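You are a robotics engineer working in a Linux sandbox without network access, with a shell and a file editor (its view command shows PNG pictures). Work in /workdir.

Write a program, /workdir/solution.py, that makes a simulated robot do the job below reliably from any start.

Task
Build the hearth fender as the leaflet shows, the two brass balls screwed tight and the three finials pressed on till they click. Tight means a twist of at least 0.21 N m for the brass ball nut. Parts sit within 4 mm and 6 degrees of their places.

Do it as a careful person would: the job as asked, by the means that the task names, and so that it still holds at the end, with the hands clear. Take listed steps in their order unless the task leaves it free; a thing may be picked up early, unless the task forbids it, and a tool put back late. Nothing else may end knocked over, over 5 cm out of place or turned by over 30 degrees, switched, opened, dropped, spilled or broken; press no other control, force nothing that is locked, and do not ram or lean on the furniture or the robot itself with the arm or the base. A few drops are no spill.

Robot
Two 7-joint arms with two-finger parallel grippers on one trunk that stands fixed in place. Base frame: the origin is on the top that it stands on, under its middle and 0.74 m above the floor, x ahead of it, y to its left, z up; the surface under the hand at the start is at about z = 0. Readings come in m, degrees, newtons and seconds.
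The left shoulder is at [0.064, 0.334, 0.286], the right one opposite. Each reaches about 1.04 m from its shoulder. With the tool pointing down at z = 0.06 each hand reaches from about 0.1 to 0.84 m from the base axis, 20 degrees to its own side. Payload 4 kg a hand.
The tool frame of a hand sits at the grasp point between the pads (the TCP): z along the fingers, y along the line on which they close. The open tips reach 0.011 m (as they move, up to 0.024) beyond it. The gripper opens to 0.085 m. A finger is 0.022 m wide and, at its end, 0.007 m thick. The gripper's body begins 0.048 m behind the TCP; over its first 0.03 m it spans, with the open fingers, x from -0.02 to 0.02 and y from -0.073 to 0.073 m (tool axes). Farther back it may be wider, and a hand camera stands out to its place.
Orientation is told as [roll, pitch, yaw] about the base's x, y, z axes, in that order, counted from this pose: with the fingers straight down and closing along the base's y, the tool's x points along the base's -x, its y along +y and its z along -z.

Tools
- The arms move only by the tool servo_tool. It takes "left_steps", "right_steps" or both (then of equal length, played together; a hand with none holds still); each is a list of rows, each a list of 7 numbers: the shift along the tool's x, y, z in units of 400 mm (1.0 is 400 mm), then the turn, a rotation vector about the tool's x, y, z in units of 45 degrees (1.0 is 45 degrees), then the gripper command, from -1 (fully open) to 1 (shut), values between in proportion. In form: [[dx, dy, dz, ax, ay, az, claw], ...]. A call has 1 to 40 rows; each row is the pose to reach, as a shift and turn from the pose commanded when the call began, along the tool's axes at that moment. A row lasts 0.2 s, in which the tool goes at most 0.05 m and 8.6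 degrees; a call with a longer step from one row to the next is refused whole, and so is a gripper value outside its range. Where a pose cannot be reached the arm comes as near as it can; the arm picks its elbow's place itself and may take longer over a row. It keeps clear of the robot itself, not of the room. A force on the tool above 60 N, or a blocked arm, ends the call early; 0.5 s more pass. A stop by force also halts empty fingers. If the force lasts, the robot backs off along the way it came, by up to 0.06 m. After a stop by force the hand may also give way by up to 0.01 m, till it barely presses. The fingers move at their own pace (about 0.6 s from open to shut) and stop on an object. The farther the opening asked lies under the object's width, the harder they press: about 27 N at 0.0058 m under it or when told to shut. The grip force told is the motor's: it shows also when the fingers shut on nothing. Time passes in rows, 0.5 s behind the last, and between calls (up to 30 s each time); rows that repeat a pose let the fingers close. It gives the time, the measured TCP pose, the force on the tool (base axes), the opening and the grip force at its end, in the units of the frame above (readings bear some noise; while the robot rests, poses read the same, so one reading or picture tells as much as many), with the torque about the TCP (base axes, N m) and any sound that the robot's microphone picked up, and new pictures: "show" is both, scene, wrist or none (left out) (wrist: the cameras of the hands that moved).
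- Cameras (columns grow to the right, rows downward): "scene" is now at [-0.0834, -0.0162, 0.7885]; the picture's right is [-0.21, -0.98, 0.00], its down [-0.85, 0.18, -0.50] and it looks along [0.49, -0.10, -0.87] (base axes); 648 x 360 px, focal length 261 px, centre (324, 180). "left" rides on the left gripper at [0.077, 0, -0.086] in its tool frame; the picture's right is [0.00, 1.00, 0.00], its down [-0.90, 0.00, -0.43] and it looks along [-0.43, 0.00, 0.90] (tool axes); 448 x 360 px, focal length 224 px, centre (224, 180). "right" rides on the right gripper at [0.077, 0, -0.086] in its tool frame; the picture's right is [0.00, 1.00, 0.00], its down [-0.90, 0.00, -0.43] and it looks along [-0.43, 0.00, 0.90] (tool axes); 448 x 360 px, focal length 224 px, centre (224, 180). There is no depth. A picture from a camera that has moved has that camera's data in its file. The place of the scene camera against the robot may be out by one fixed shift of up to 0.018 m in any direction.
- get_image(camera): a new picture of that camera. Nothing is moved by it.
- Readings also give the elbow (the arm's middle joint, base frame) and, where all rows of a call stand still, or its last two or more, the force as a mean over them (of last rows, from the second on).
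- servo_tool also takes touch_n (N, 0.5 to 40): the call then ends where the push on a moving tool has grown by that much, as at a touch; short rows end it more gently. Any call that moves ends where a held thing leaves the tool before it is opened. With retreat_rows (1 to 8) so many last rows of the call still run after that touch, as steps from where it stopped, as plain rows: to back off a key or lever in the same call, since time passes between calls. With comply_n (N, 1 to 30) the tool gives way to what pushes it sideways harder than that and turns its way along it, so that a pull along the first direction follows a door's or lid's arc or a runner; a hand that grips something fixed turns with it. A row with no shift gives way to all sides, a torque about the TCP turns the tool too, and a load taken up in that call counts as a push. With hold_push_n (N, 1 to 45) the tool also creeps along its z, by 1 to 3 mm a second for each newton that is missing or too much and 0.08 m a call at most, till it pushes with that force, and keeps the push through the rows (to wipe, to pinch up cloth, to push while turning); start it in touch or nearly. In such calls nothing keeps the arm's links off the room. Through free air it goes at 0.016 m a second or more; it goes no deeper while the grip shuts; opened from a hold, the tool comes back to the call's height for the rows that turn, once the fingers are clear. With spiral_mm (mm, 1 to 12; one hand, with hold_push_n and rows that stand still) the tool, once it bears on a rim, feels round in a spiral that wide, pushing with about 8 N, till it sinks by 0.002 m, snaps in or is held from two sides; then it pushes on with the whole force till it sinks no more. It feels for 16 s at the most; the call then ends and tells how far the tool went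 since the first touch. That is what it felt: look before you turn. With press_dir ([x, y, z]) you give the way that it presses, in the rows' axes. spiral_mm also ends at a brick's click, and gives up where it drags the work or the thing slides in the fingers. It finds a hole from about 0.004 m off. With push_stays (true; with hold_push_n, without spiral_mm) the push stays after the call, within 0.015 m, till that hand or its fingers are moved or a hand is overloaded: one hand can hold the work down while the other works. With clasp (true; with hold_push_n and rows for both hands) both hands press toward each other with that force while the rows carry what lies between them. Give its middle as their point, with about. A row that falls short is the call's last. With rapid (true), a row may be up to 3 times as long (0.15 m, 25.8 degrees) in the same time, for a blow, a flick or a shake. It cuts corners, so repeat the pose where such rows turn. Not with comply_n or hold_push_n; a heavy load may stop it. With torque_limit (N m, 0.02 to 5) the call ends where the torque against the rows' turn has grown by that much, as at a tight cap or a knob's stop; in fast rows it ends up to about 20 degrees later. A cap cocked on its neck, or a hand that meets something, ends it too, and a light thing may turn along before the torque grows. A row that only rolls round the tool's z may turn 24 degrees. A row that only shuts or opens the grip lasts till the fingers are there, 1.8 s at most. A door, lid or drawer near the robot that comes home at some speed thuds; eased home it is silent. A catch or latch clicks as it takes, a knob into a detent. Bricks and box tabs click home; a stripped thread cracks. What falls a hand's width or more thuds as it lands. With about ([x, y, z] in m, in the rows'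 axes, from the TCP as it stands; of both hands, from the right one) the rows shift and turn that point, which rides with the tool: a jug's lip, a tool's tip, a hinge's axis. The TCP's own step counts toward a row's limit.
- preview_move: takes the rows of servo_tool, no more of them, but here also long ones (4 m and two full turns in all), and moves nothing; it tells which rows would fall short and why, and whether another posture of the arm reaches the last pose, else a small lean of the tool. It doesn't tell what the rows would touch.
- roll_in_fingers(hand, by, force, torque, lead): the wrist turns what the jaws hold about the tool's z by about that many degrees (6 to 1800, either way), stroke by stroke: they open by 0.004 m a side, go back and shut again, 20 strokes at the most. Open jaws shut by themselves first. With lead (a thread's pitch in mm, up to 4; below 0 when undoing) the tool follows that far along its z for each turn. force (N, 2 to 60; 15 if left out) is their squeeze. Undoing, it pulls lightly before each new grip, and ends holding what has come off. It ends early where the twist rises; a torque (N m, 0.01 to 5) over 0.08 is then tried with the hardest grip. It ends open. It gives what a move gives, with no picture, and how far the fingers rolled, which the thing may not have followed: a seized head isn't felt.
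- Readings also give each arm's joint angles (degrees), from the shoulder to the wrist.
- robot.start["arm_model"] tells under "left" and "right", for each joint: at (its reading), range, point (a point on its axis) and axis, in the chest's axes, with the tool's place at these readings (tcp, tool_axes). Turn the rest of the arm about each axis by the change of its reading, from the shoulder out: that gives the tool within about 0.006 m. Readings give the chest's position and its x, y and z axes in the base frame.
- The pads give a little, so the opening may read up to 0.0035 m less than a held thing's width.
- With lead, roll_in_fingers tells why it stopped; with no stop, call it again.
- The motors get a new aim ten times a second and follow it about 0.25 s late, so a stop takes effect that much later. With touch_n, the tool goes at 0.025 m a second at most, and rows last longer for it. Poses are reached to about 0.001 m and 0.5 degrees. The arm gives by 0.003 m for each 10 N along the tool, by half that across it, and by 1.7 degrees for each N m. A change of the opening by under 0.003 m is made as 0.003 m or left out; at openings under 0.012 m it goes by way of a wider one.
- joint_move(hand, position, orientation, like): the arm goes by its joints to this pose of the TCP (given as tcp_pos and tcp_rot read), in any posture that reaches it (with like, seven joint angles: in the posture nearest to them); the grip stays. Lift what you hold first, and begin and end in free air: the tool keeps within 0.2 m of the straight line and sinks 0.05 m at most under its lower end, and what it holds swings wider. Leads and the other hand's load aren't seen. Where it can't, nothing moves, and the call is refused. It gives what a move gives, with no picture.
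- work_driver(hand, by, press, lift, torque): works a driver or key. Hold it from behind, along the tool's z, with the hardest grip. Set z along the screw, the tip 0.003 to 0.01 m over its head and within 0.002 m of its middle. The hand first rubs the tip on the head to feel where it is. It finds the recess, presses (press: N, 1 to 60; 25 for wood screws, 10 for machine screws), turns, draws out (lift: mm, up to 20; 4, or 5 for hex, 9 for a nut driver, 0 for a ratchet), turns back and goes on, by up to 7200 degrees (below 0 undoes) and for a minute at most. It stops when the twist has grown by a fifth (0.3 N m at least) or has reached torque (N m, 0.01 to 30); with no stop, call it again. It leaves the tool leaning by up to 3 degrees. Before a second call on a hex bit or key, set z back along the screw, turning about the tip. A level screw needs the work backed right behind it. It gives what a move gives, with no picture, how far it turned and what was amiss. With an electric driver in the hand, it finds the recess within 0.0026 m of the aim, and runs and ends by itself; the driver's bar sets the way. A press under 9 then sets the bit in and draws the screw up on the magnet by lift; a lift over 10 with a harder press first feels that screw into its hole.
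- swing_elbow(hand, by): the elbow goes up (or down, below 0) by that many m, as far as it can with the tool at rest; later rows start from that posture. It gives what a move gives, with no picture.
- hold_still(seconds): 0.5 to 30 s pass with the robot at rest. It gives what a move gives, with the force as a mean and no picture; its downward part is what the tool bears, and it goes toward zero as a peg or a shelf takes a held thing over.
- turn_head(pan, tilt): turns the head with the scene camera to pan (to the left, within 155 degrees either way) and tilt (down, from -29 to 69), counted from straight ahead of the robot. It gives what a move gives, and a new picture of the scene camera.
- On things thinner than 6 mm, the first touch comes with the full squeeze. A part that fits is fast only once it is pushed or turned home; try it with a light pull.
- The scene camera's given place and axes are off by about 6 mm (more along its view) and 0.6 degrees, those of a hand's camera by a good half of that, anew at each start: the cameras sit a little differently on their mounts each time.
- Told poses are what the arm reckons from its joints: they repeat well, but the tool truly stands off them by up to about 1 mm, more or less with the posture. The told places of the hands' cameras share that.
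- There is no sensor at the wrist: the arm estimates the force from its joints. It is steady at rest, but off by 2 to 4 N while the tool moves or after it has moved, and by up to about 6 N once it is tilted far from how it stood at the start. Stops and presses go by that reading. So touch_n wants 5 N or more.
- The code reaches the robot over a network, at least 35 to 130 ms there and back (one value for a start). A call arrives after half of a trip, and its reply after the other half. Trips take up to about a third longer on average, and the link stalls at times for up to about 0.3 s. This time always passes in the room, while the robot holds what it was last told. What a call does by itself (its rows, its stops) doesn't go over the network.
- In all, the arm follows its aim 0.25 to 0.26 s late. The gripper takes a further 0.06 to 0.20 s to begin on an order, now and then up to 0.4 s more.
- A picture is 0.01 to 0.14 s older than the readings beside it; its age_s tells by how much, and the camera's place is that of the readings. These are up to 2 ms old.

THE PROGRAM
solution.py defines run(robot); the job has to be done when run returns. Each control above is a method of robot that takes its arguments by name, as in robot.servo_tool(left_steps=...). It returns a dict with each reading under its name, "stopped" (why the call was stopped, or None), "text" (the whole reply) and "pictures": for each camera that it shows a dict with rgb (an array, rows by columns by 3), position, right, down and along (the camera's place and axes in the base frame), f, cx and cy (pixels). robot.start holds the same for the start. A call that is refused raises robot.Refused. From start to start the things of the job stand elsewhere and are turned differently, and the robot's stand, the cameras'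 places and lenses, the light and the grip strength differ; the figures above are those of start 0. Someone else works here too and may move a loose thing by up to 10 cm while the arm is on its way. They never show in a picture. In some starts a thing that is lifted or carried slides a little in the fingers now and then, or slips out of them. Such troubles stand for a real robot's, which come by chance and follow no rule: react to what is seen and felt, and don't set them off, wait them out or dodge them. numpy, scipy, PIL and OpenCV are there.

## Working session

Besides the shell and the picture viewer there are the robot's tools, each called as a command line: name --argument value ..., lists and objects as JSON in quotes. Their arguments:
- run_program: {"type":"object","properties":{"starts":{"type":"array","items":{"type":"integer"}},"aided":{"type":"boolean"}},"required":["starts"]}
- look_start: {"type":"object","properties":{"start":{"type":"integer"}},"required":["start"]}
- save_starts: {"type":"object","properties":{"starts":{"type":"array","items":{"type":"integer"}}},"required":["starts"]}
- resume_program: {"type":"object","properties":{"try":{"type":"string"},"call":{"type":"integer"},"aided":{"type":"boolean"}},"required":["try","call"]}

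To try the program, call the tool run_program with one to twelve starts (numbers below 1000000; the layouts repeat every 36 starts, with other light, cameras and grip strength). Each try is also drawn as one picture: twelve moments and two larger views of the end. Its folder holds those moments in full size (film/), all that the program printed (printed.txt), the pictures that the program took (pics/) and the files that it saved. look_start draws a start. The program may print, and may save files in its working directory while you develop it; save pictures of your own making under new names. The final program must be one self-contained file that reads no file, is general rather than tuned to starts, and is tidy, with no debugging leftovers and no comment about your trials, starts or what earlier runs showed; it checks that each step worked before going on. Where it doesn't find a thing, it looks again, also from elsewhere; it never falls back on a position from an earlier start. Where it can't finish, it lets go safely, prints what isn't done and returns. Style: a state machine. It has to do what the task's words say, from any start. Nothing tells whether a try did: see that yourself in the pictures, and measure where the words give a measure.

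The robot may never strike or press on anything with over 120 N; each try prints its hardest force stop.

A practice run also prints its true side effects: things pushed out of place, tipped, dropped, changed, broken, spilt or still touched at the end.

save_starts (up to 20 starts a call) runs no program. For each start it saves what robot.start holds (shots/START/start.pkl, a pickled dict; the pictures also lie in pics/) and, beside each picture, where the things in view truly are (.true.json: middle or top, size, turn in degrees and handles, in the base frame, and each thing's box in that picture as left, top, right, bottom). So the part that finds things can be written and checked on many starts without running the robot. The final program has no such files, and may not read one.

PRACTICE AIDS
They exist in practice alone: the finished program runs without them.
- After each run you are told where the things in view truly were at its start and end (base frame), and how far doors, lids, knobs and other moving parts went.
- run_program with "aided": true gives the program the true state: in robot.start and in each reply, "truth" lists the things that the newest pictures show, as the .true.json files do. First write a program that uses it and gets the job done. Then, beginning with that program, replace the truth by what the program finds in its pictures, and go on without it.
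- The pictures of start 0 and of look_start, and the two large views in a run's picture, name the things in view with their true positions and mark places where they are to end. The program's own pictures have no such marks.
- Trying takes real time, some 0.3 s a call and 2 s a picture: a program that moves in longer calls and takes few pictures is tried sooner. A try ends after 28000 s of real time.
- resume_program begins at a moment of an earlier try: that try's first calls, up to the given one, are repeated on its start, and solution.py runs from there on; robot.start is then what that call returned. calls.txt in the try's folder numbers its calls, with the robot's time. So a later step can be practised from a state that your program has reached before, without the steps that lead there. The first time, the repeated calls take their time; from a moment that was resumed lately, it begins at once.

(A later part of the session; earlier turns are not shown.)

View /tmp/a.png

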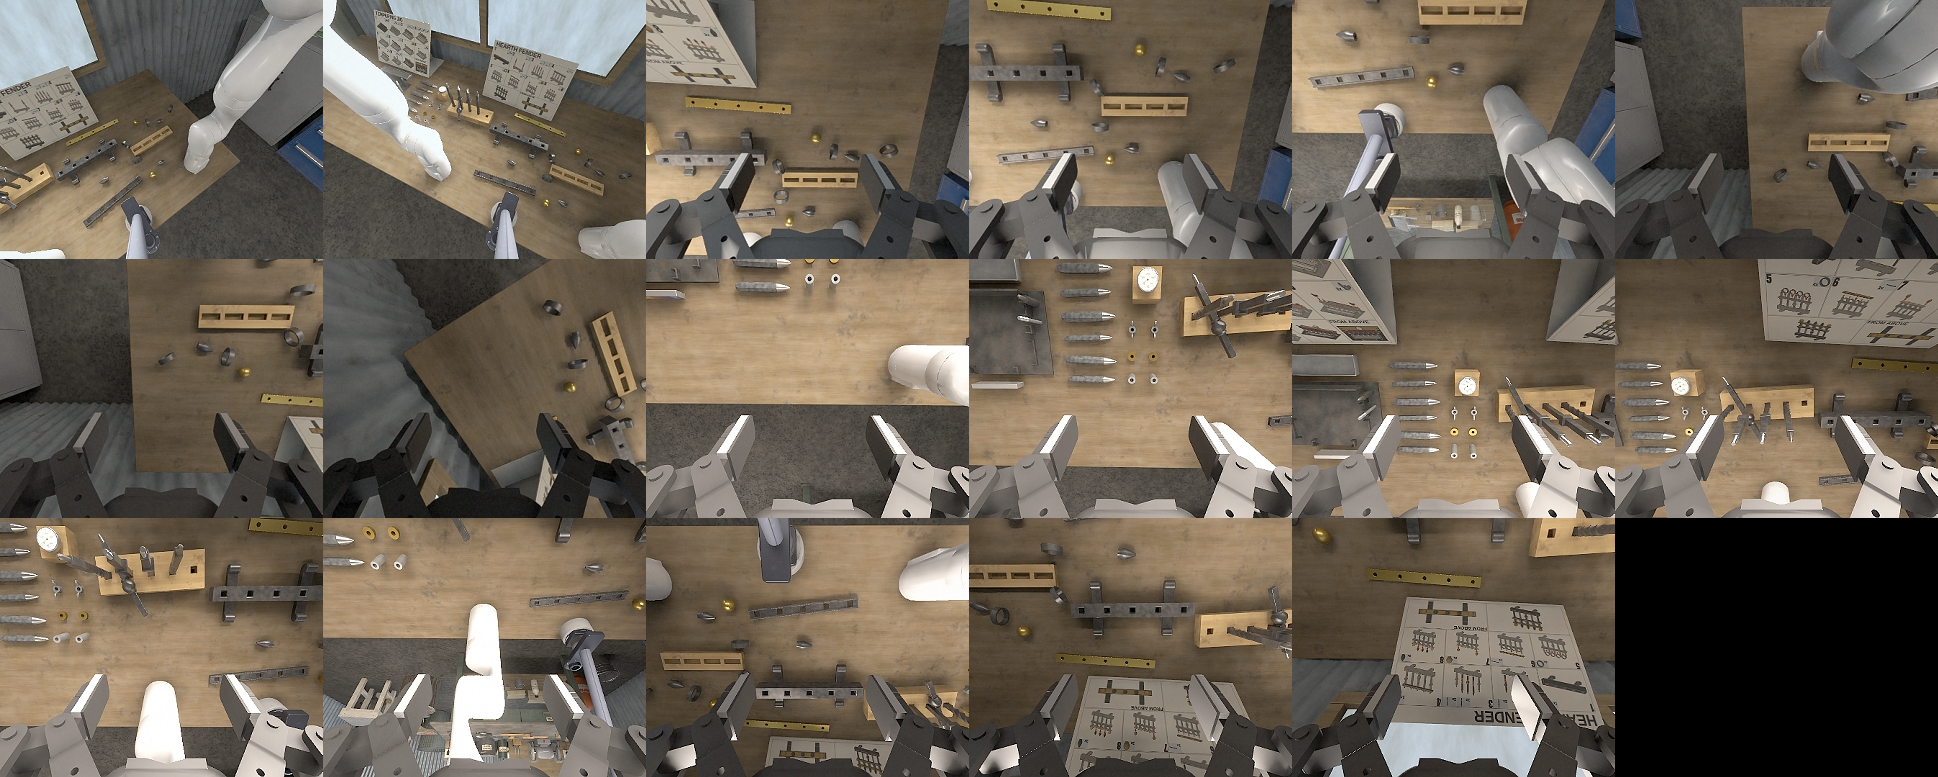

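run_program --starts '[6,9,17,21,23,26,28,29,30,33,19,32]' --aided true

```text
start 6: the program ran to its end; ended at 90 s after 40 calls; force stops 0; side effects: none; picture: runs/009_start6/film.png
truly, at the start (base frame, m): fender base middle [0.327, 0.065, 0.023], turned -94.0 degrees; collared post middle [0.39, 0.425, 0.106], turned -85.0 degrees; twisted bar middle [0.386, 0.473, 0.106], turned -85.0 degrees; knuckled bar middle [0.486, -0.025, 0.03], turned -171.0 degrees; twisted bar middle [0.398, 0.33, 0.106], turned -85.0 degrees; collared post middle [0.394, 0.377, 0.106], turned -85.0 degrees; channel rail middle [0.172, 0.159, 0.006], turned 75.0 degrees; brass rail middle [0.463, 0.07, 0.004], turned -99.0 degrees; forged ring middle [0.478, -0.25, 0.023], turned -56.0 degrees; forged ring middle [0.427, -0.196, 0.023], turned -156.0 degrees; forged ring middle [0.454, -0.139, 0.023], turned -120.0 degrees; forged ring middle [0.189, -0.092, 0.023], turned -137.0 degrees; brass ball nut middle [0.351, -0.158, 0.018], turned -31.0 degrees; bud finial middle [0.367, -0.45, 0.012], turned -12.0 degrees; bud finial middle [0.21, -0.031, 0.012], turned 10.0 degrees; bud finial middle [0.204, -0.16, 0.012], turned 112.0 degrees
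truly, at the end (base frame, m): fender base middle [0.327, 0.065, 0.023], turned -94.0 degrees; collared post middle [0.39, 0.425, 0.106], turned -85.0 degrees; twisted bar middle [0.386, 0.473, 0.106], turned -85.0 degrees; knuckled bar middle [0.486, -0.025, 0.03], turned -171.0 degrees; twisted bar middle [0.398, 0.33, 0.106], turned -85.0 degrees; collared post middle [0.394, 0.377, 0.106], turned -85.0 degrees; channel rail middle [0.172, 0.159, 0.006], turned 75.0 degrees; brass rail middle [0.463, 0.07, 0.004], turned -99.0 degrees; forged ring middle [0.478, -0.25, 0.023], turned -56.0 degrees; forged ring middle [0.427, -0.196, 0.023], turned -156.0 degrees; forged ring middle [0.454, -0.139, 0.023], turned -120.0 degrees; forged ring middle [0.189, -0.092, 0.023], turned -137.0 degrees; brass ball nut middle [0.351, -0.158, 0.018], turned -31.0 degrees; bud finial middle [0.367, -0.45, 0.012], turned -12.0 degrees; bud finial middle [0.21, -0.031, 0.012], turned 10.0 degrees; bud finial middle [0.204, -0.16, 0.012], turned 112.0 degrees
park True [ -4.  -6.  -3.  58.  -0. 110.   0.]
park True [ -2.  -6.  -1.  58.  -0. 110.   0.]
park True
park True
cpu 3.373325843 17

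start 9: the program ran to its end; ended at 78 s after 38 calls; force stops 0; side effects: none; picture: runs/009_start9/film.png
truly, at the start (base frame, m): fender base middle [0.36, 0.165, 0.023], turned -90.0 degrees; collared post middle [0.46, 0.517, 0.106], turned -103.0 degrees; twisted bar middle [0.471, 0.564, 0.106], turned -103.0 degrees; knuckled bar middle [0.502, 0.193, 0.019], turned 17.0 degrees; twisted bar middle [0.438, 0.424, 0.106], turned -103.0 degrees; collared post middle [0.449, 0.47, 0.106], turned -103.0 degrees; channel rail middle [0.126, 0.105, 0.006], turned -71.0 degrees; brass rail middle [0.476, 0.145, 0.004], turned -97.0 degrees; forged ring middle [0.343, -0.061, 0.023], turned -140.0 degrees; forged ring middle [0.24, 0.093, 0.023], turned -48.0 degrees; forged ring middle [0.357, -0.172, 0.023], turned 107.0 degrees; forged ring middle [0.168, -0.156, 0.023], turned 55.0 degrees; brass ball nut middle [0.545, -0.115, 0.018], turned -130.0 degrees; bud finial middle [0.229, -0.324, 0.012], turned -159.0 degrees; bud finial middle [0.403, -0.078, 0.012], turned -118.0 degrees; bud finial middle [0.147, -0.077, 0.012], turned 110.0 degrees
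truly, at the end (base frame, m): fender base middle [0.36, 0.165, 0.023], turned -90.0 degrees; collared post middle [0.46, 0.517, 0.106], turned -103.0 degrees; twisted bar middle [0.471, 0.564, 0.106], turned -103.0 degrees; knuckled bar middle [0.502, 0.193, 0.019], turned 17.0 degrees; twisted bar middle [0.438, 0.424, 0.106], turned -103.0 degrees; collared post middle [0.449, 0.47, 0.106], turned -103.0 degrees; channel rail middle [0.126, 0.105, 0.006], turned -71.0 degrees; brass rail middle [0.476, 0.145, 0.004], turned -97.0 degrees; forged ring middle [0.343, -0.061, 0.023], turned -140.0 degrees; forged ring middle [0.24, 0.093, 0.023], turned -48.0 degrees; forged ring middle [0.357, -0.172, 0.023], turned 107.0 degrees; forged ring middle [0.168, -0.156, 0.023], turned 55.0 degrees; brass ball nut middle [0.545, -0.115, 0.018], turned -130.0 degrees; bud finial middle [0.229, -0.324, 0.012], turned -159.0 degrees; bud finial middle [0.403, -0.078, 0.012], turned -118.0 degrees; bud finial middle [0.147, -0.077, 0.012], turned 110.0 degrees
park True [  0.  -6.   0.  58.   0. 110.  -0.]
park True [  3.  -6.   2.  58.   0. 110.  -0.]
park True
park True
cpu 3.113128135 17

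start 17: the program ran to its end; ended at 92 s after 39 calls; force stops 0; side effects: none; picture: runs/009_start17/film.png
truly, at the start (base frame, m): fender base middle [0.317, 0.069, 0.023], turned -97.0 degrees; collared post middle [0.313, 0.42, 0.106], turned -78.0 degrees; twisted bar middle [0.304, 0.467, 0.106], turned -78.0 degrees; knuckled bar middle [0.281, 0.324, 0.098], turned -133.0 degrees; twisted bar middle [0.333, 0.326, 0.106], turned -78.0 degrees; collared post middle [0.323, 0.373, 0.106], turned -78.0 degrees; channel rail middle [0.135, 0.004, 0.006], turned 98.0 degrees; brass rail middle [0.467, 0.211, 0.004], turned -94.0 degrees; forged ring middle [0.511, -0.289, 0.023], turned 34.0 degrees; forged ring middle [0.496, -0.119, 0.023], turned 43.0 degrees; forged ring middle [0.305, -0.444, 0.023], turned -142.0 degrees; forged ring middle [0.215, -0.466, 0.023], turned 92.0 degrees; brass ball nut middle [0.429, -0.187, 0.018], turned -105.0 degrees; bud finial middle [0.097, -0.198, 0.012], turned -15.0 degrees; bud finial middle [0.334, -0.291, 0.012], turned -101.0 degrees; bud finial middle [0.501, -0.032, 0.012], turned -106.0 degrees
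truly, at the end (base frame, m): fender base middle [0.317, 0.069, 0.023], turned -97.0 degrees; collared post middle [0.313, 0.42, 0.106], turned -78.0 degrees; twisted bar middle [0.304, 0.467, 0.106], turned -78.0 degrees; knuckled bar middle [0.281, 0.324, 0.098], turned -133.0 degrees; twisted bar middle [0.333, 0.326, 0.106], turned -78.0 degrees; collared post middle [0.323, 0.373, 0.106], turned -78.0 degrees; channel rail middle [0.135, 0.004, 0.006], turned 98.0 degrees; brass rail middle [0.467, 0.211, 0.004], turned -94.0 degrees; forged ring middle [0.511, -0.289, 0.023], turned 34.0 degrees; forged ring middle [0.496, -0.119, 0.023], turned 43.0 degrees; forged ring middle [0.305, -0.444, 0.023], turned -142.0 degrees; forged ring middle [0.215, -0.466, 0.023], turned 92.0 degrees; brass ball nut middle [0.429, -0.187, 0.018], turned -105.0 degrees; bud finial middle [0.097, -0.198, 0.012], turned -15.0 degrees; bud finial middle [0.334, -0.291, 0.012], turned -101.0 degrees; bud finial middle [0.501, -0.032, 0.012], turned -106.0 degrees
park True [ -1.  -6.  -1.  58.  -0. 110.   0.]
park True [ -3.  -6.  -2.  58.  -1. 110.   1.]
park True
park True
cpu 3.481769901 17

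start 21: the program ran to its end; ended at 87 s after 39 calls; force stops 0; side effects: none; picture: runs/009_start21/film.png
truly, at the start (base frame, m): fender base middle [0.329, 0.062, 0.023], turned -84.0 degrees; collared post middle [0.307, 0.416, 0.106], turned -63.0 degrees; twisted bar middle [0.285, 0.458, 0.106], turned -63.0 degrees; knuckled bar middle [0.501, 0.225, 0.019], turned 175.0 degrees; twisted bar middle [0.35, 0.33, 0.106], turned -63.0 degrees; collared post middle [0.329, 0.373, 0.106], turned -63.0 degrees; channel rail middle [0.124, 0.069, 0.006], turned -84.0 degrees; brass rail middle [0.48, 0.083, 0.004], turned -99.0 degrees; forged ring middle [0.134, -0.098, 0.023], turned 176.0 degrees; forged ring middle [0.173, -0.157, 0.023], turned 16.0 degrees; forged ring middle [0.496, -0.262, 0.023], turned 149.0 degrees; forged ring middle [0.199, 0.034, 0.023], turned 125.0 degrees; brass ball nut middle [0.35, -0.387, 0.018], turned 119.0 degrees; bud finial middle [0.401, -0.147, 0.012], turned -24.0 degrees; bud finial middle [0.49, -0.134, 0.012], turned 127.0 degrees; bud finial middle [0.283, -0.415, 0.012], turned -49.0 degrees
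truly, at the end (base frame, m): fender base middle [0.329, 0.062, 0.023], turned -84.0 degrees; collared post middle [0.307, 0.416, 0.106], turned -63.0 degrees; twisted bar middle [0.285, 0.458, 0.106], turned -63.0 degrees; knuckled bar middle [0.501, 0.225, 0.019], turned 175.0 degrees; twisted bar middle [0.35, 0.33, 0.106], turned -63.0 degrees; collared post middle [0.329, 0.373, 0.106], turned -63.0 degrees; channel rail middle [0.124, 0.069, 0.006], turned -84.0 degrees; brass rail middle [0.48, 0.083, 0.004], turned -99.0 degrees; forged ring middle [0.134, -0.098, 0.023], turned 176.0 degrees; forged ring middle [0.173, -0.157, 0.023], turned 16.0 degrees; forged ring middle [0.496, -0.262, 0.023], turned 149.0 degrees; forged ring middle [0.199, 0.034, 0.023], turned 125.0 degrees; brass ball nut middle [0.35, -0.387, 0.018], turned 119.0 degrees; bud finial middle [0.401, -0.147, 0.012], turned -24.0 degrees; bud finial middle [0.49, -0.134, 0.012], turned 127.0 degrees; bud finial middle [0.283, -0.415, 0.012], turned -49.0 degrees
park True [  1.  -6.   0.  58.   0. 110.  -0.]
park True [  2.  -6.   2.  58.   0. 110.  -0.]
park True
park True
cpu 3.1186533759999997 17

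start 23: the program ran to its end; ended at 104 s after 36 calls; force stops 0; side effects: none; picture: runs/009_start23/film.png
truly, at the start (base frame, m): fender base middle [0.529, -0.012, 0.023], turned 179.0 degrees; collared post middle [0.871, 0.012, 0.106], turned 165.0 degrees; twisted bar middle [0.917, -0.001, 0.106], turned 165.0 degrees; knuckled bar middle [0.39, 0.241, 0.015], turned -108.0 degrees; twisted bar middle [0.778, 0.037, 0.106], turned 165.0 degrees; collared post middle [0.825, 0.025, 0.106], turned 165.0 degrees; channel rail middle [0.56, 0.193, 0.006], turned -15.0 degrees; brass rail middle [0.541, -0.153, 0.004], turned 2.0 degrees; forged ring middle [0.562, -0.116, 0.023], turned 13.0 degrees; forged ring middle [0.258, 0.155, 0.023], turned 153.0 degrees; forged ring middle [0.455, -0.111, 0.023], turned -76.0 degrees; forged ring middle [0.399, 0.104, 0.023], turned -54.0 degrees; brass ball nut middle [0.267, -0.09, 0.018], turned 46.0 degrees; bud finial middle [0.341, -0.101, 0.012], turned 42.0 degrees; bud finial middle [0.326, 0.154, 0.012], turned 173.0 degrees; bud finial middle [0.059, 0.067, 0.012], turned -164.0 degrees
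truly, at the end (base frame, m): fender base middle [0.529, -0.012, 0.023], turned 179.0 degrees; collared post middle [0.871, 0.012, 0.106], turned 165.0 degrees; twisted bar middle [0.917, -0.001, 0.106], turned 165.0 degrees; knuckled bar middle [0.39, 0.241, 0.015], turned -108.0 degrees; twisted bar middle [0.778, 0.037, 0.106], turned 165.0 degrees; collared post middle [0.825, 0.025, 0.106], turned 165.0 degrees; channel rail middle [0.56, 0.193, 0.006], turned -15.0 degrees; brass rail middle [0.541, -0.153, 0.004], turned 2.0 degrees; forged ring middle [0.562, -0.116, 0.023], turned 13.0 degrees; forged ring middle [0.258, 0.155, 0.023], turned 153.0 degrees; forged ring middle [0.455, -0.111, 0.023], turned -76.0 degrees; forged ring middle [0.399, 0.104, 0.023], turned -54.0 degrees; brass ball nut middle [0.267, -0.09, 0.018], turned 46.0 degrees; bud finial middle [0.341, -0.101, 0.012], turned 42.0 degrees; bud finial middle [0.326, 0.154, 0.012], turned 173.0 degrees; bud finial middle [0.059, 0.067, 0.012], turned -164.0 degrees
park True [  1.  -6.   1.  58.   0. 110.   0.]
park True [  1.  -6.   0.  58.   0. 110.  -0.]
none [ 1.05 -0.21  0.  ]
park True
none [1.05 0.23 0.  ]
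none [1.05 0.01 0.  ]
park True
cpu 2.0990872940000003 14

start 26: the program ran to its end; ended at 81 s after 38 calls; force stops 0; side effects: none; picture: runs/009_start26/film.png
truly, at the start (base frame, m): fender base middle [0.364, -0.356, 0.023], turned -89.0 degrees; collared post middle [0.335, -0.02, 0.106], turned -90.0 degrees; twisted bar middle [0.335, 0.028, 0.106], turned -90.0 degrees; knuckled bar middle [0.446, -0.095, 0.013], turned 18.0 degrees; twisted bar middle [0.334, -0.116, 0.106], turned -90.0 degrees; collared post middle [0.334, -0.068, 0.106], turned -90.0 degrees; channel rail middle [0.165, -0.31, 0.006], turned -83.0 degrees; brass rail middle [0.497, -0.356, 0.004], turned 96.0 degrees; forged ring middle [0.153, -0.751, 0.023], turned 62.0 degrees; forged ring middle [0.193, -0.684, 0.023], turned 53.0 degrees; forged ring middle [0.453, -0.702, 0.023], turned 25.0 degrees; brass ball nut middle [0.552, -0.617, 0.018], turned -137.0 degrees; bud finial middle [0.376, -0.778, 0.012], turned -98.0 degrees; bud finial middle [0.431, -0.562, 0.012], turned -100.0 degrees; bud finial middle [0.093, -0.622, 0.012], turned -109.0 degrees; brass ball nut middle [0.66, -0.687, 0.018], turned 45.0 degrees
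truly, at the end (base frame, m): fender base middle [0.364, -0.356, 0.023], turned -89.0 degrees; collared post middle [0.335, -0.02, 0.106], turned -90.0 degrees; twisted bar middle [0.335, 0.028, 0.106], turned -90.0 degrees; knuckled bar middle [0.446, -0.095, 0.013], turned 18.0 degrees; twisted bar middle [0.334, -0.116, 0.106], turned -90.0 degrees; collared post middle [0.334, -0.068, 0.106], turned -90.0 degrees; channel rail middle [0.165, -0.31, 0.006], turned -83.0 degrees; brass rail middle [0.497, -0.356, 0.004], turned 96.0 degrees; forged ring middle [0.124, -0.52, 0.023], turned 121.0 degrees; forged ring middle [0.153, -0.751, 0.023], turned 62.0 degrees; forged ring middle [0.193, -0.684, 0.023], turned 53.0 degrees; forged ring middle [0.453, -0.702, 0.023], turned 25.0 degrees; brass ball nut middle [0.552, -0.617, 0.018], turned -137.0 degrees; bud finial middle [0.376, -0.778, 0.012], turned -98.0 degrees; bud finial middle [0.431, -0.562, 0.012], turned -100.0 degrees; brass ball nut middle [0.66, -0.687, 0.018], turned 45.0 degrees
park True [  2.  -6.   2.  58.   0. 110.   0.]
park True [  3.  -6.   3.  58.   0. 110.  -0.]
park True
park True
cpu 2.956117267 17

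start 28: the program ran to its end; ended at 85 s after 38 calls; force stops 0; side effects: none; picture: runs/009_start28/film.png
truly, at the start (base frame, m): fender base middle [0.321, 0.059, 0.023], turned -87.0 degrees; collared post middle [0.286, 0.401, 0.106], turned -107.0 degrees; twisted bar middle [0.3, 0.447, 0.106], turned -107.0 degrees; knuckled bar middle [0.472, 0.395, 0.013], turned 30.0 degrees; twisted bar middle [0.257, 0.31, 0.106], turned -107.0 degrees; collared post middle [0.271, 0.355, 0.106], turned -107.0 degrees; channel rail middle [0.165, 0.016, 0.006], turned 85.0 degrees; brass rail middle [0.463, 0.123, 0.004], turned -80.0 degrees; forged ring middle [0.318, -0.313, 0.023], turned -61.0 degrees; forged ring middle [0.363, -0.381, 0.023], turned -157.0 degrees; forged ring middle [0.426, 0.008, 0.006], turned 83.0 degrees; forged ring middle [0.509, -0.308, 0.023], turned -153.0 degrees; brass ball nut middle [0.375, -0.237, 0.018], turned 174.0 degrees; bud finial middle [0.145, -0.196, 0.012], turned -94.0 degrees; bud finial middle [0.439, -0.255, 0.012], turned -35.0 degrees; bud finial middle [0.394, -0.159, 0.012], turned -127.0 degrees
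truly, at the end (base frame, m): fender base middle [0.321, 0.059, 0.023], turned -87.0 degrees; collared post middle [0.286, 0.401, 0.106], turned -107.0 degrees; twisted bar middle [0.3, 0.447, 0.106], turned -107.0 degrees; knuckled bar middle [0.472, 0.395, 0.013], turned 30.0 degrees; twisted bar middle [0.257, 0.31, 0.106], turned -107.0 degrees; collared post middle [0.271, 0.355, 0.106], turned -107.0 degrees; channel rail middle [0.165, 0.016, 0.006], turned 85.0 degrees; brass rail middle [0.463, 0.123, 0.004], turned -80.0 degrees; forged ring middle [0.318, -0.313, 0.023], turned -61.0 degrees; forged ring middle [0.363, -0.381, 0.023], turned -157.0 degrees; forged ring middle [0.426, 0.008, 0.006], turned 83.0 degrees; forged ring middle [0.509, -0.308, 0.023], turned -153.0 degrees; brass ball nut middle [0.375, -0.237, 0.018], turned 174.0 degrees; bud finial middle [0.145, -0.196, 0.012], turned -94.0 degrees; bud finial middle [0.439, -0.255, 0.012], turned -35.0 degrees; bud finial middle [0.394, -0.159, 0.012], turned -127.0 degrees
park True [  4.  -6.   3.  58.   1. 110.  -0.]
park True [ -3.  -6.  -2.  58.  -0. 110.   0.]
park True
park True
cpu 3.3721029380000003 17

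start 29: the program ran to its end; ended at 90 s after 39 calls; force stops 0; side effects: none; picture: runs/009_start29/film.png
truly, at the start (base frame, m): fender base middle [0.371, 0.081, 0.023], turned -94.0 degrees; collared post middle [0.389, 0.427, 0.106], turned -84.0 degrees; twisted bar middle [0.384, 0.474, 0.106], turned -84.0 degrees; knuckled bar middle [0.531, 0.132, 0.013], turned 28.0 degrees; twisted bar middle [0.399, 0.331, 0.106], turned -84.0 degrees; collared post middle [0.394, 0.379, 0.106], turned -84.0 degrees; channel rail middle [0.175, 0.037, 0.006], turned -87.0 degrees; brass rail middle [0.483, 0.142, 0.004], turned -89.0 degrees; forged ring middle [0.203, -0.307, 0.023], turned 77.0 degrees; forged ring middle [0.346, -0.225, 0.023], turned -112.0 degrees; forged ring middle [0.373, -0.34, 0.023], turned 117.0 degrees; forged ring middle [0.465, -0.227, 0.023], turned -83.0 degrees; brass ball nut middle [0.344, -0.155, 0.018], turned -8.0 degrees; bud finial middle [0.244, 0.035, 0.012], turned 24.0 degrees; bud finial middle [0.118, -0.255, 0.012], turned 11.0 degrees; bud finial middle [0.195, -0.145, 0.012], turned 76.0 degrees
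truly, at the end (base frame, m): fender base middle [0.371, 0.081, 0.023], turned -94.0 degrees; collared post middle [0.389, 0.427, 0.106], turned -84.0 degrees; twisted bar middle [0.384, 0.474, 0.106], turned -84.0 degrees; knuckled bar middle [0.531, 0.132, 0.013], turned 28.0 degrees; twisted bar middle [0.399, 0.331, 0.106], turned -84.0 degrees; collared post middle [0.394, 0.379, 0.106], turned -84.0 degrees; channel rail middle [0.175, 0.037, 0.006], turned -87.0 degrees; brass rail middle [0.483, 0.142, 0.004], turned -89.0 degrees; forged ring middle [0.203, -0.307, 0.023], turned 77.0 degrees; forged ring middle [0.346, -0.225, 0.023], turned -112.0 degrees; forged ring middle [0.373, -0.34, 0.023], turned 117.0 degrees; forged ring middle [0.465, -0.227, 0.023], turned -83.0 degrees; brass ball nut middle [0.344, -0.155, 0.018], turned -8.0 degrees; bud finial middle [0.244, 0.035, 0.012], turned 24.0 degrees; bud finial middle [0.118, -0.255, 0.012], turned 11.0 degrees; bud finial middle [0.195, -0.145, 0.012], turned 76.0 degrees
park True [ -4.  -6.  -3.  58.  -0. 110.   0.]
park True [ -4.  -6.  -3.  58.  -1. 110.   1.]
park True
park True
cpu 3.409667602 17

start 30: the program ran to its end; ended at 82 s after 39 calls; force stops 0; side effects: none; picture: runs/009_start30/film.png
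truly, at the start (base frame, m): fender base middle [0.361, 0.147, 0.023], turned -95.0 degrees; collared post middle [0.316, 0.491, 0.106], turned -92.0 degrees; twisted bar middle [0.318, 0.539, 0.106], turned -92.0 degrees; knuckled bar middle [0.367, 0.384, 0.098], turned 59.0 degrees; twisted bar middle [0.314, 0.395, 0.106], turned -92.0 degrees; collared post middle [0.315, 0.443, 0.106], turned -92.0 degrees; channel rail middle [0.248, 0.147, 0.006], turned -91.0 degrees; brass rail middle [0.489, 0.307, 0.004], turned 98.0 degrees; forged ring middle [0.176, 0.141, 0.023], turned 172.0 degrees; forged ring middle [0.364, -0.293, 0.023], turned -132.0 degrees; forged ring middle [0.074, -0.064, 0.023], turned -96.0 degrees; forged ring middle [0.125, 0.18, 0.023], turned 10.0 degrees; brass ball nut middle [0.153, -0.277, 0.018], turned -162.0 degrees; bud finial middle [0.274, -0.291, 0.012], turned 8.0 degrees; bud finial middle [0.427, -0.143, 0.012], turned -171.0 degrees; bud finial middle [0.103, 0.086, 0.012], turned -168.0 degrees
truly, at the end (base frame, m): fender base middle [0.361, 0.147, 0.023], turned -95.0 degrees; collared post middle [0.316, 0.491, 0.106], turned -92.0 degrees; twisted bar middle [0.318, 0.539, 0.106], turned -92.0 degrees; knuckled bar middle [0.367, 0.384, 0.098], turned 59.0 degrees; twisted bar middle [0.314, 0.395, 0.106], turned -92.0 degrees; collared post middle [0.315, 0.443, 0.106], turned -92.0 degrees; channel rail middle [0.248, 0.147, 0.006], turned -91.0 degrees; brass rail middle [0.489, 0.307, 0.004], turned 98.0 degrees; forged ring middle [0.176, 0.141, 0.023], turned 172.0 degrees; forged ring middle [0.364, -0.293, 0.023], turned -132.0 degrees; forged ring middle [0.074, -0.064, 0.023], turned -96.0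 degrees; forged ring middle [0.125, 0.18, 0.023], turned 10.0 degrees; brass ball nut middle [0.153, -0.277, 0.018], turned -162.0 degrees; bud finial middle [0.274, -0.291, 0.012], turned 8.0 degrees; bud finial middle [0.427, -0.143, 0.012], turned -171.0 degrees; bud finial middle [0.103, 0.086, 0.012], turned -168.0 degrees
park True [ -0.  -6.  -0.  58.   0. 110.  -0.]
park True [  3.  -6.   2.  58.   1. 110.  -0.]
park True
park True
cpu 3.466862218 17

start 33: the program ran to its end; ended at 92 s after 35 calls; force stops 0; side effects: none; picture: runs/009_start33/film.png
truly, at the start (base frame, m): fender base middle [0.499, 0.005, 0.023], turned -169.0 degrees; collared post middle [0.847, 0.026, 0.106], turned 169.0 degrees; twisted bar middle [0.894, 0.017, 0.106], turned 169.0 degrees; knuckled bar middle [0.561, -0.161, 0.013], turned 106.0 degrees; twisted bar middle [0.753, 0.044, 0.106], turned 169.0 degrees; collared post middle [0.8, 0.035, 0.106], turned 169.0 degrees; channel rail middle [0.409, 0.295, 0.006], turned 9.0 degrees; brass rail middle [0.541, -0.126, 0.004], turned -176.0 degrees; forged ring middle [0.345, -0.133, 0.023], turned -128.0 degrees; forged ring middle [0.084, 0.146, 0.023], turned -141.0 degrees; forged ring middle [0.217, -0.218, 0.023], turned -163.0 degrees; forged ring middle [0.454, 0.16, 0.023], turned 38.0 degrees; brass ball nut middle [0.182, -0.033, 0.018], turned 43.0 degrees; bud finial middle [0.149, -0.093, 0.012], turned 27.0 degrees; bud finial middle [0.079, -0.093, 0.012], turned -133.0 degrees; bud finial middle [0.284, 0.176, 0.012], turned 152.0 degrees
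truly, at the end (base frame, m): fender base middle [0.499, 0.005, 0.023], turned -169.0 degrees; collared post middle [0.847, 0.026, 0.106], turned 169.0 degrees; twisted bar middle [0.894, 0.017, 0.106], turned 169.0 degrees; knuckled bar middle [0.561, -0.161, 0.013], turned 106.0 degrees; twisted bar middle [0.753, 0.044, 0.106], turned 169.0 degrees; collared post middle [0.8, 0.035, 0.106], turned 169.0 degrees; channel rail middle [0.409, 0.295, 0.006], turned 9.0 degrees; brass rail middle [0.541, -0.126, 0.004], turned -176.0 degrees; forged ring middle [0.345, -0.133, 0.023], turned -128.0 degrees; forged ring middle [0.084, 0.146, 0.023], turned -141.0 degrees; forged ring middle [0.217, -0.218, 0.023], turned -163.0 degrees; forged ring middle [0.454, 0.16, 0.023], turned 38.0 degrees; brass ball nut middle [0.182, -0.033, 0.018], turned 43.0 degrees; bud finial middle [0.149, -0.093, 0.012], turned 27.0 degrees; bud finial middle [0.079, -0.093, 0.012], turned -133.0 degrees; bud finial middle [0.284, 0.176, 0.012], turned 152.0 degrees
park True [  0.  -6.   0.  58.   0. 110.   0.]
park True [  1.  -6.   1.  58.   0. 110.  -0.]
none [ 1.02 -0.19  0.  ]
park False
none [1.02 0.24 0.  ]
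none [1.02 0.03 0.  ]
park True
cpu 2.239019836 14

start 19: the program ran to its end; ended at 79 s after 30 calls; force stops 0; side effects: none; picture: runs/009_start19/film.png
truly, at the start (base frame, m): fender base middle [0.531, -0.03, 0.023], turned 180.0 degrees; collared post middle [0.873, -0.112, 0.106], turned 158.0 degrees; twisted bar middle [0.917, -0.13, 0.106], turned 158.0 degrees; knuckled bar middle [0.76, 0.244, 0.013], turned 165.0 degrees; twisted bar middle [0.784, -0.076, 0.106], turned 158.0 degrees; collared post middle [0.828, -0.094, 0.106], turned 158.0 degrees; channel rail middle [0.57, 0.093, 0.006], turned -172.0 degrees; brass rail middle [0.51, -0.145, 0.004], turned -179.0 degrees; forged ring middle [0.174, -0.187, 0.023], turned 3.0 degrees; forged ring middle [0.339, -0.065, 0.023], turned 66.0 degrees; forged ring middle [0.209, -0.126, 0.023], turned -81.0 degrees; forged ring middle [0.089, 0.011, 0.023], turned -122.0 degrees; brass ball nut middle [0.277, -0.061, 0.018], turned 34.0 degrees; bud finial middle [0.596, 0.216, 0.012], turned 85.0 degrees; bud finial middle [0.39, 0.118, 0.012], turned 104.0 degrees; bud finial middle [0.276, -0.13, 0.012], turned 179.0 degrees
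truly, at the end (base frame, m): fender base middle [0.531, -0.03, 0.023], turned 180.0 degrees; collared post middle [0.873, -0.112, 0.106], turned 158.0 degrees; twisted bar middle [0.917, -0.13, 0.106], turned 158.0 degrees; knuckled bar middle [0.76, 0.244, 0.013], turned 165.0 degrees; twisted bar middle [0.784, -0.076, 0.106], turned 158.0 degrees; collared post middle [0.828, -0.094, 0.106], turned 158.0 degrees; channel rail middle [0.57, 0.093, 0.006], turned -172.0 degrees; brass rail middle [0.51, -0.145, 0.004], turned -179.0 degrees; forged ring middle [0.174, -0.187, 0.023], turned 3.0 degrees; forged ring middle [0.339, -0.065, 0.023], turned 66.0 degrees; forged ring middle [0.209, -0.126, 0.023], turned -81.0 degrees; forged ring middle [0.089, 0.011, 0.023], turned -122.0 degrees; brass ball nut middle [0.277, -0.061, 0.018], turned 34.0 degrees; bud finial middle [0.596, 0.216, 0.012], turned 85.0 degrees; bud finial middle [0.39, 0.118, 0.012], turned 104.0 degrees; bud finial middle [0.276, -0.13, 0.012], turned 179.0 degrees
park True [ -2.  -6.  -2.  58.  -0. 110.   0.]
park True [ -4.  -6.  -3.  58.  -0. 110.   0.]
none [ 1.05 -0.01  0.  ]
none [ 1.05 -0.23  0.  ]
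park False
none [1.05 0.21 0.  ]
park True
cpu 2.0514739459999998 14

start 32: the program ran to its end; ended at 88 s after 39 calls; force stops 0; side effects: none; picture: runs/009_start32/film.png
truly, at the start (base frame, m): fender base middle [0.375, 0.081, 0.023], turned -96.0 degrees; collared post middle [0.36, 0.418, 0.106], turned -90.0 degrees; twisted bar middle [0.36, 0.466, 0.106], turned -90.0 degrees; knuckled bar middle [0.424, 0.446, 0.013], turned -169.0 degrees; twisted bar middle [0.36, 0.322, 0.106], turned -90.0 degrees; collared post middle [0.36, 0.37, 0.106], turned -90.0 degrees; channel rail middle [0.159, 0.192, 0.006], turned 95.0 degrees; brass rail middle [0.5, 0.106, 0.004], turned 85.0 degrees; forged ring middle [0.584, -0.211, 0.023], turned -46.0 degrees; forged ring middle [0.556, -0.29, 0.023], turned -129.0 degrees; forged ring middle [0.339, -0.28, 0.023], turned -35.0 degrees; forged ring middle [0.352, -0.174, 0.023], turned 11.0 degrees; brass ball nut middle [0.145, -0.255, 0.018], turned -56.0 degrees; bud finial middle [0.455, -0.275, 0.012], turned 111.0 degrees; bud finial middle [0.369, -0.434, 0.012], turned 41.0 degrees; bud finial middle [0.48, -0.111, 0.012], turned 160.0 degrees
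truly, at the end (base frame, m): fender base middle [0.375, 0.081, 0.023], turned -96.0 degrees; collared post middle [0.36, 0.418, 0.106], turned -90.0 degrees; twisted bar middle [0.36, 0.466, 0.106], turned -90.0 degrees; knuckled bar middle [0.424, 0.446, 0.013], turned -169.0 degrees; twisted bar middle [0.36, 0.322, 0.106], turned -90.0 degrees; collared post middle [0.36, 0.37, 0.106], turned -90.0 degrees; channel rail middle [0.159, 0.192, 0.006], turned 95.0 degrees; brass rail middle [0.5, 0.106, 0.004], turned 85.0 degrees; forged ring middle [0.584, -0.211, 0.023], turned -46.0 degrees; forged ring middle [0.556, -0.29, 0.023], turned -129.0 degrees; forged ring middle [0.339, -0.28, 0.023], turned -35.0 degrees; forged ring middle [0.352, -0.174, 0.023], turned 11.0 degrees; brass ball nut middle [0.145, -0.255, 0.018], turned -56.0 degrees; bud finial middle [0.455, -0.275, 0.012], turned 111.0 degrees; bud finial middle [0.369, -0.434, 0.012], turned 41.0 degrees; bud finial middle [0.48, -0.111, 0.012], turned 160.0 degrees
park True [ -2.  -6.  -2.  58.  -0. 110.   0.]
park True [ -0.  -6.  -0.  58.   0. 110.   0.]
park True
park True
cpu 3.1068977810000002 17
```

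```bash
cd /workdir && ls -la . src dev && wc -l src/*.py dev/*.py
```

```text
.:
total 68
drwxr-xr-x  8 agent agent  4096 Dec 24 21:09 .
drwxr-xr-x 22 root  root   4096 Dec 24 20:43 ..
drwxr-xr-x  3 agent agent  4096 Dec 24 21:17 dev
drwxr-xr-x  2 agent agent  4096 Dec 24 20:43 pics
drwxr-xr-x 23 agent agent  4096 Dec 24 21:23 runs
drwxr-xr-x 38 agent agent  4096 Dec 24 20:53 shots
-rw-r--r--  1 agent agent 29235 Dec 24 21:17 solution.py
drwxr-xr-x  2 agent agent  4096 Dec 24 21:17 src
drwxr-xr-x  3 agent agent  4096 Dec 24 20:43 start0

dev:
total 60
drwxr-xr-x 3 agent agent  4096 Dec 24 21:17 .
drwxr-xr-x 8 agent agent  4096 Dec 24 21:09 ..
drwxr-xr-x 2 agent agent  4096 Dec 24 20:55 __pycache__
-rw-r--r-- 1 agent agent   274 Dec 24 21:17 build.py
-rw-r--r-- 1 agent agent  2551 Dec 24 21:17 collect.py
-rw-r--r-- 1 agent agent 26682 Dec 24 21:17 core.py
-rw-r--r-- 1 agent agent  1789 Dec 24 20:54 lib0.py
-rw-r--r-- 1 agent agent   915 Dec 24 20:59 mont.py
-rw-r--r-- 1 agent agent  1597 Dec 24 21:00 rect.py

src:
total 44
drwxr-xr-x 2 agent agent 4096 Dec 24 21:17 .
drwxr-xr-x 8 agent agent 4096 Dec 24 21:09 ..
-rw-r--r-- 1 agent agent 2741 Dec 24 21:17 a_geometry.py
-rw-r--r-- 1 agent agent 9524 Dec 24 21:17 b_shapes.py
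-rw-r--r-- 1 agent agent 4468 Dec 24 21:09 d_kinematics.py
-rw-r--r-- 1 agent agent 9943 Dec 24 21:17 e_arm.py
   92 src/a_geometry.py
  189 src/b_shapes.py
   87 src/d_kinematics.py
  216 src/e_arm.py
    6 dev/build.py
   45 dev/collect.py
  590 dev/core.py
   32 dev/lib0.py
   19 dev/mont.py
   24 dev/rect.py
 1300 total
```

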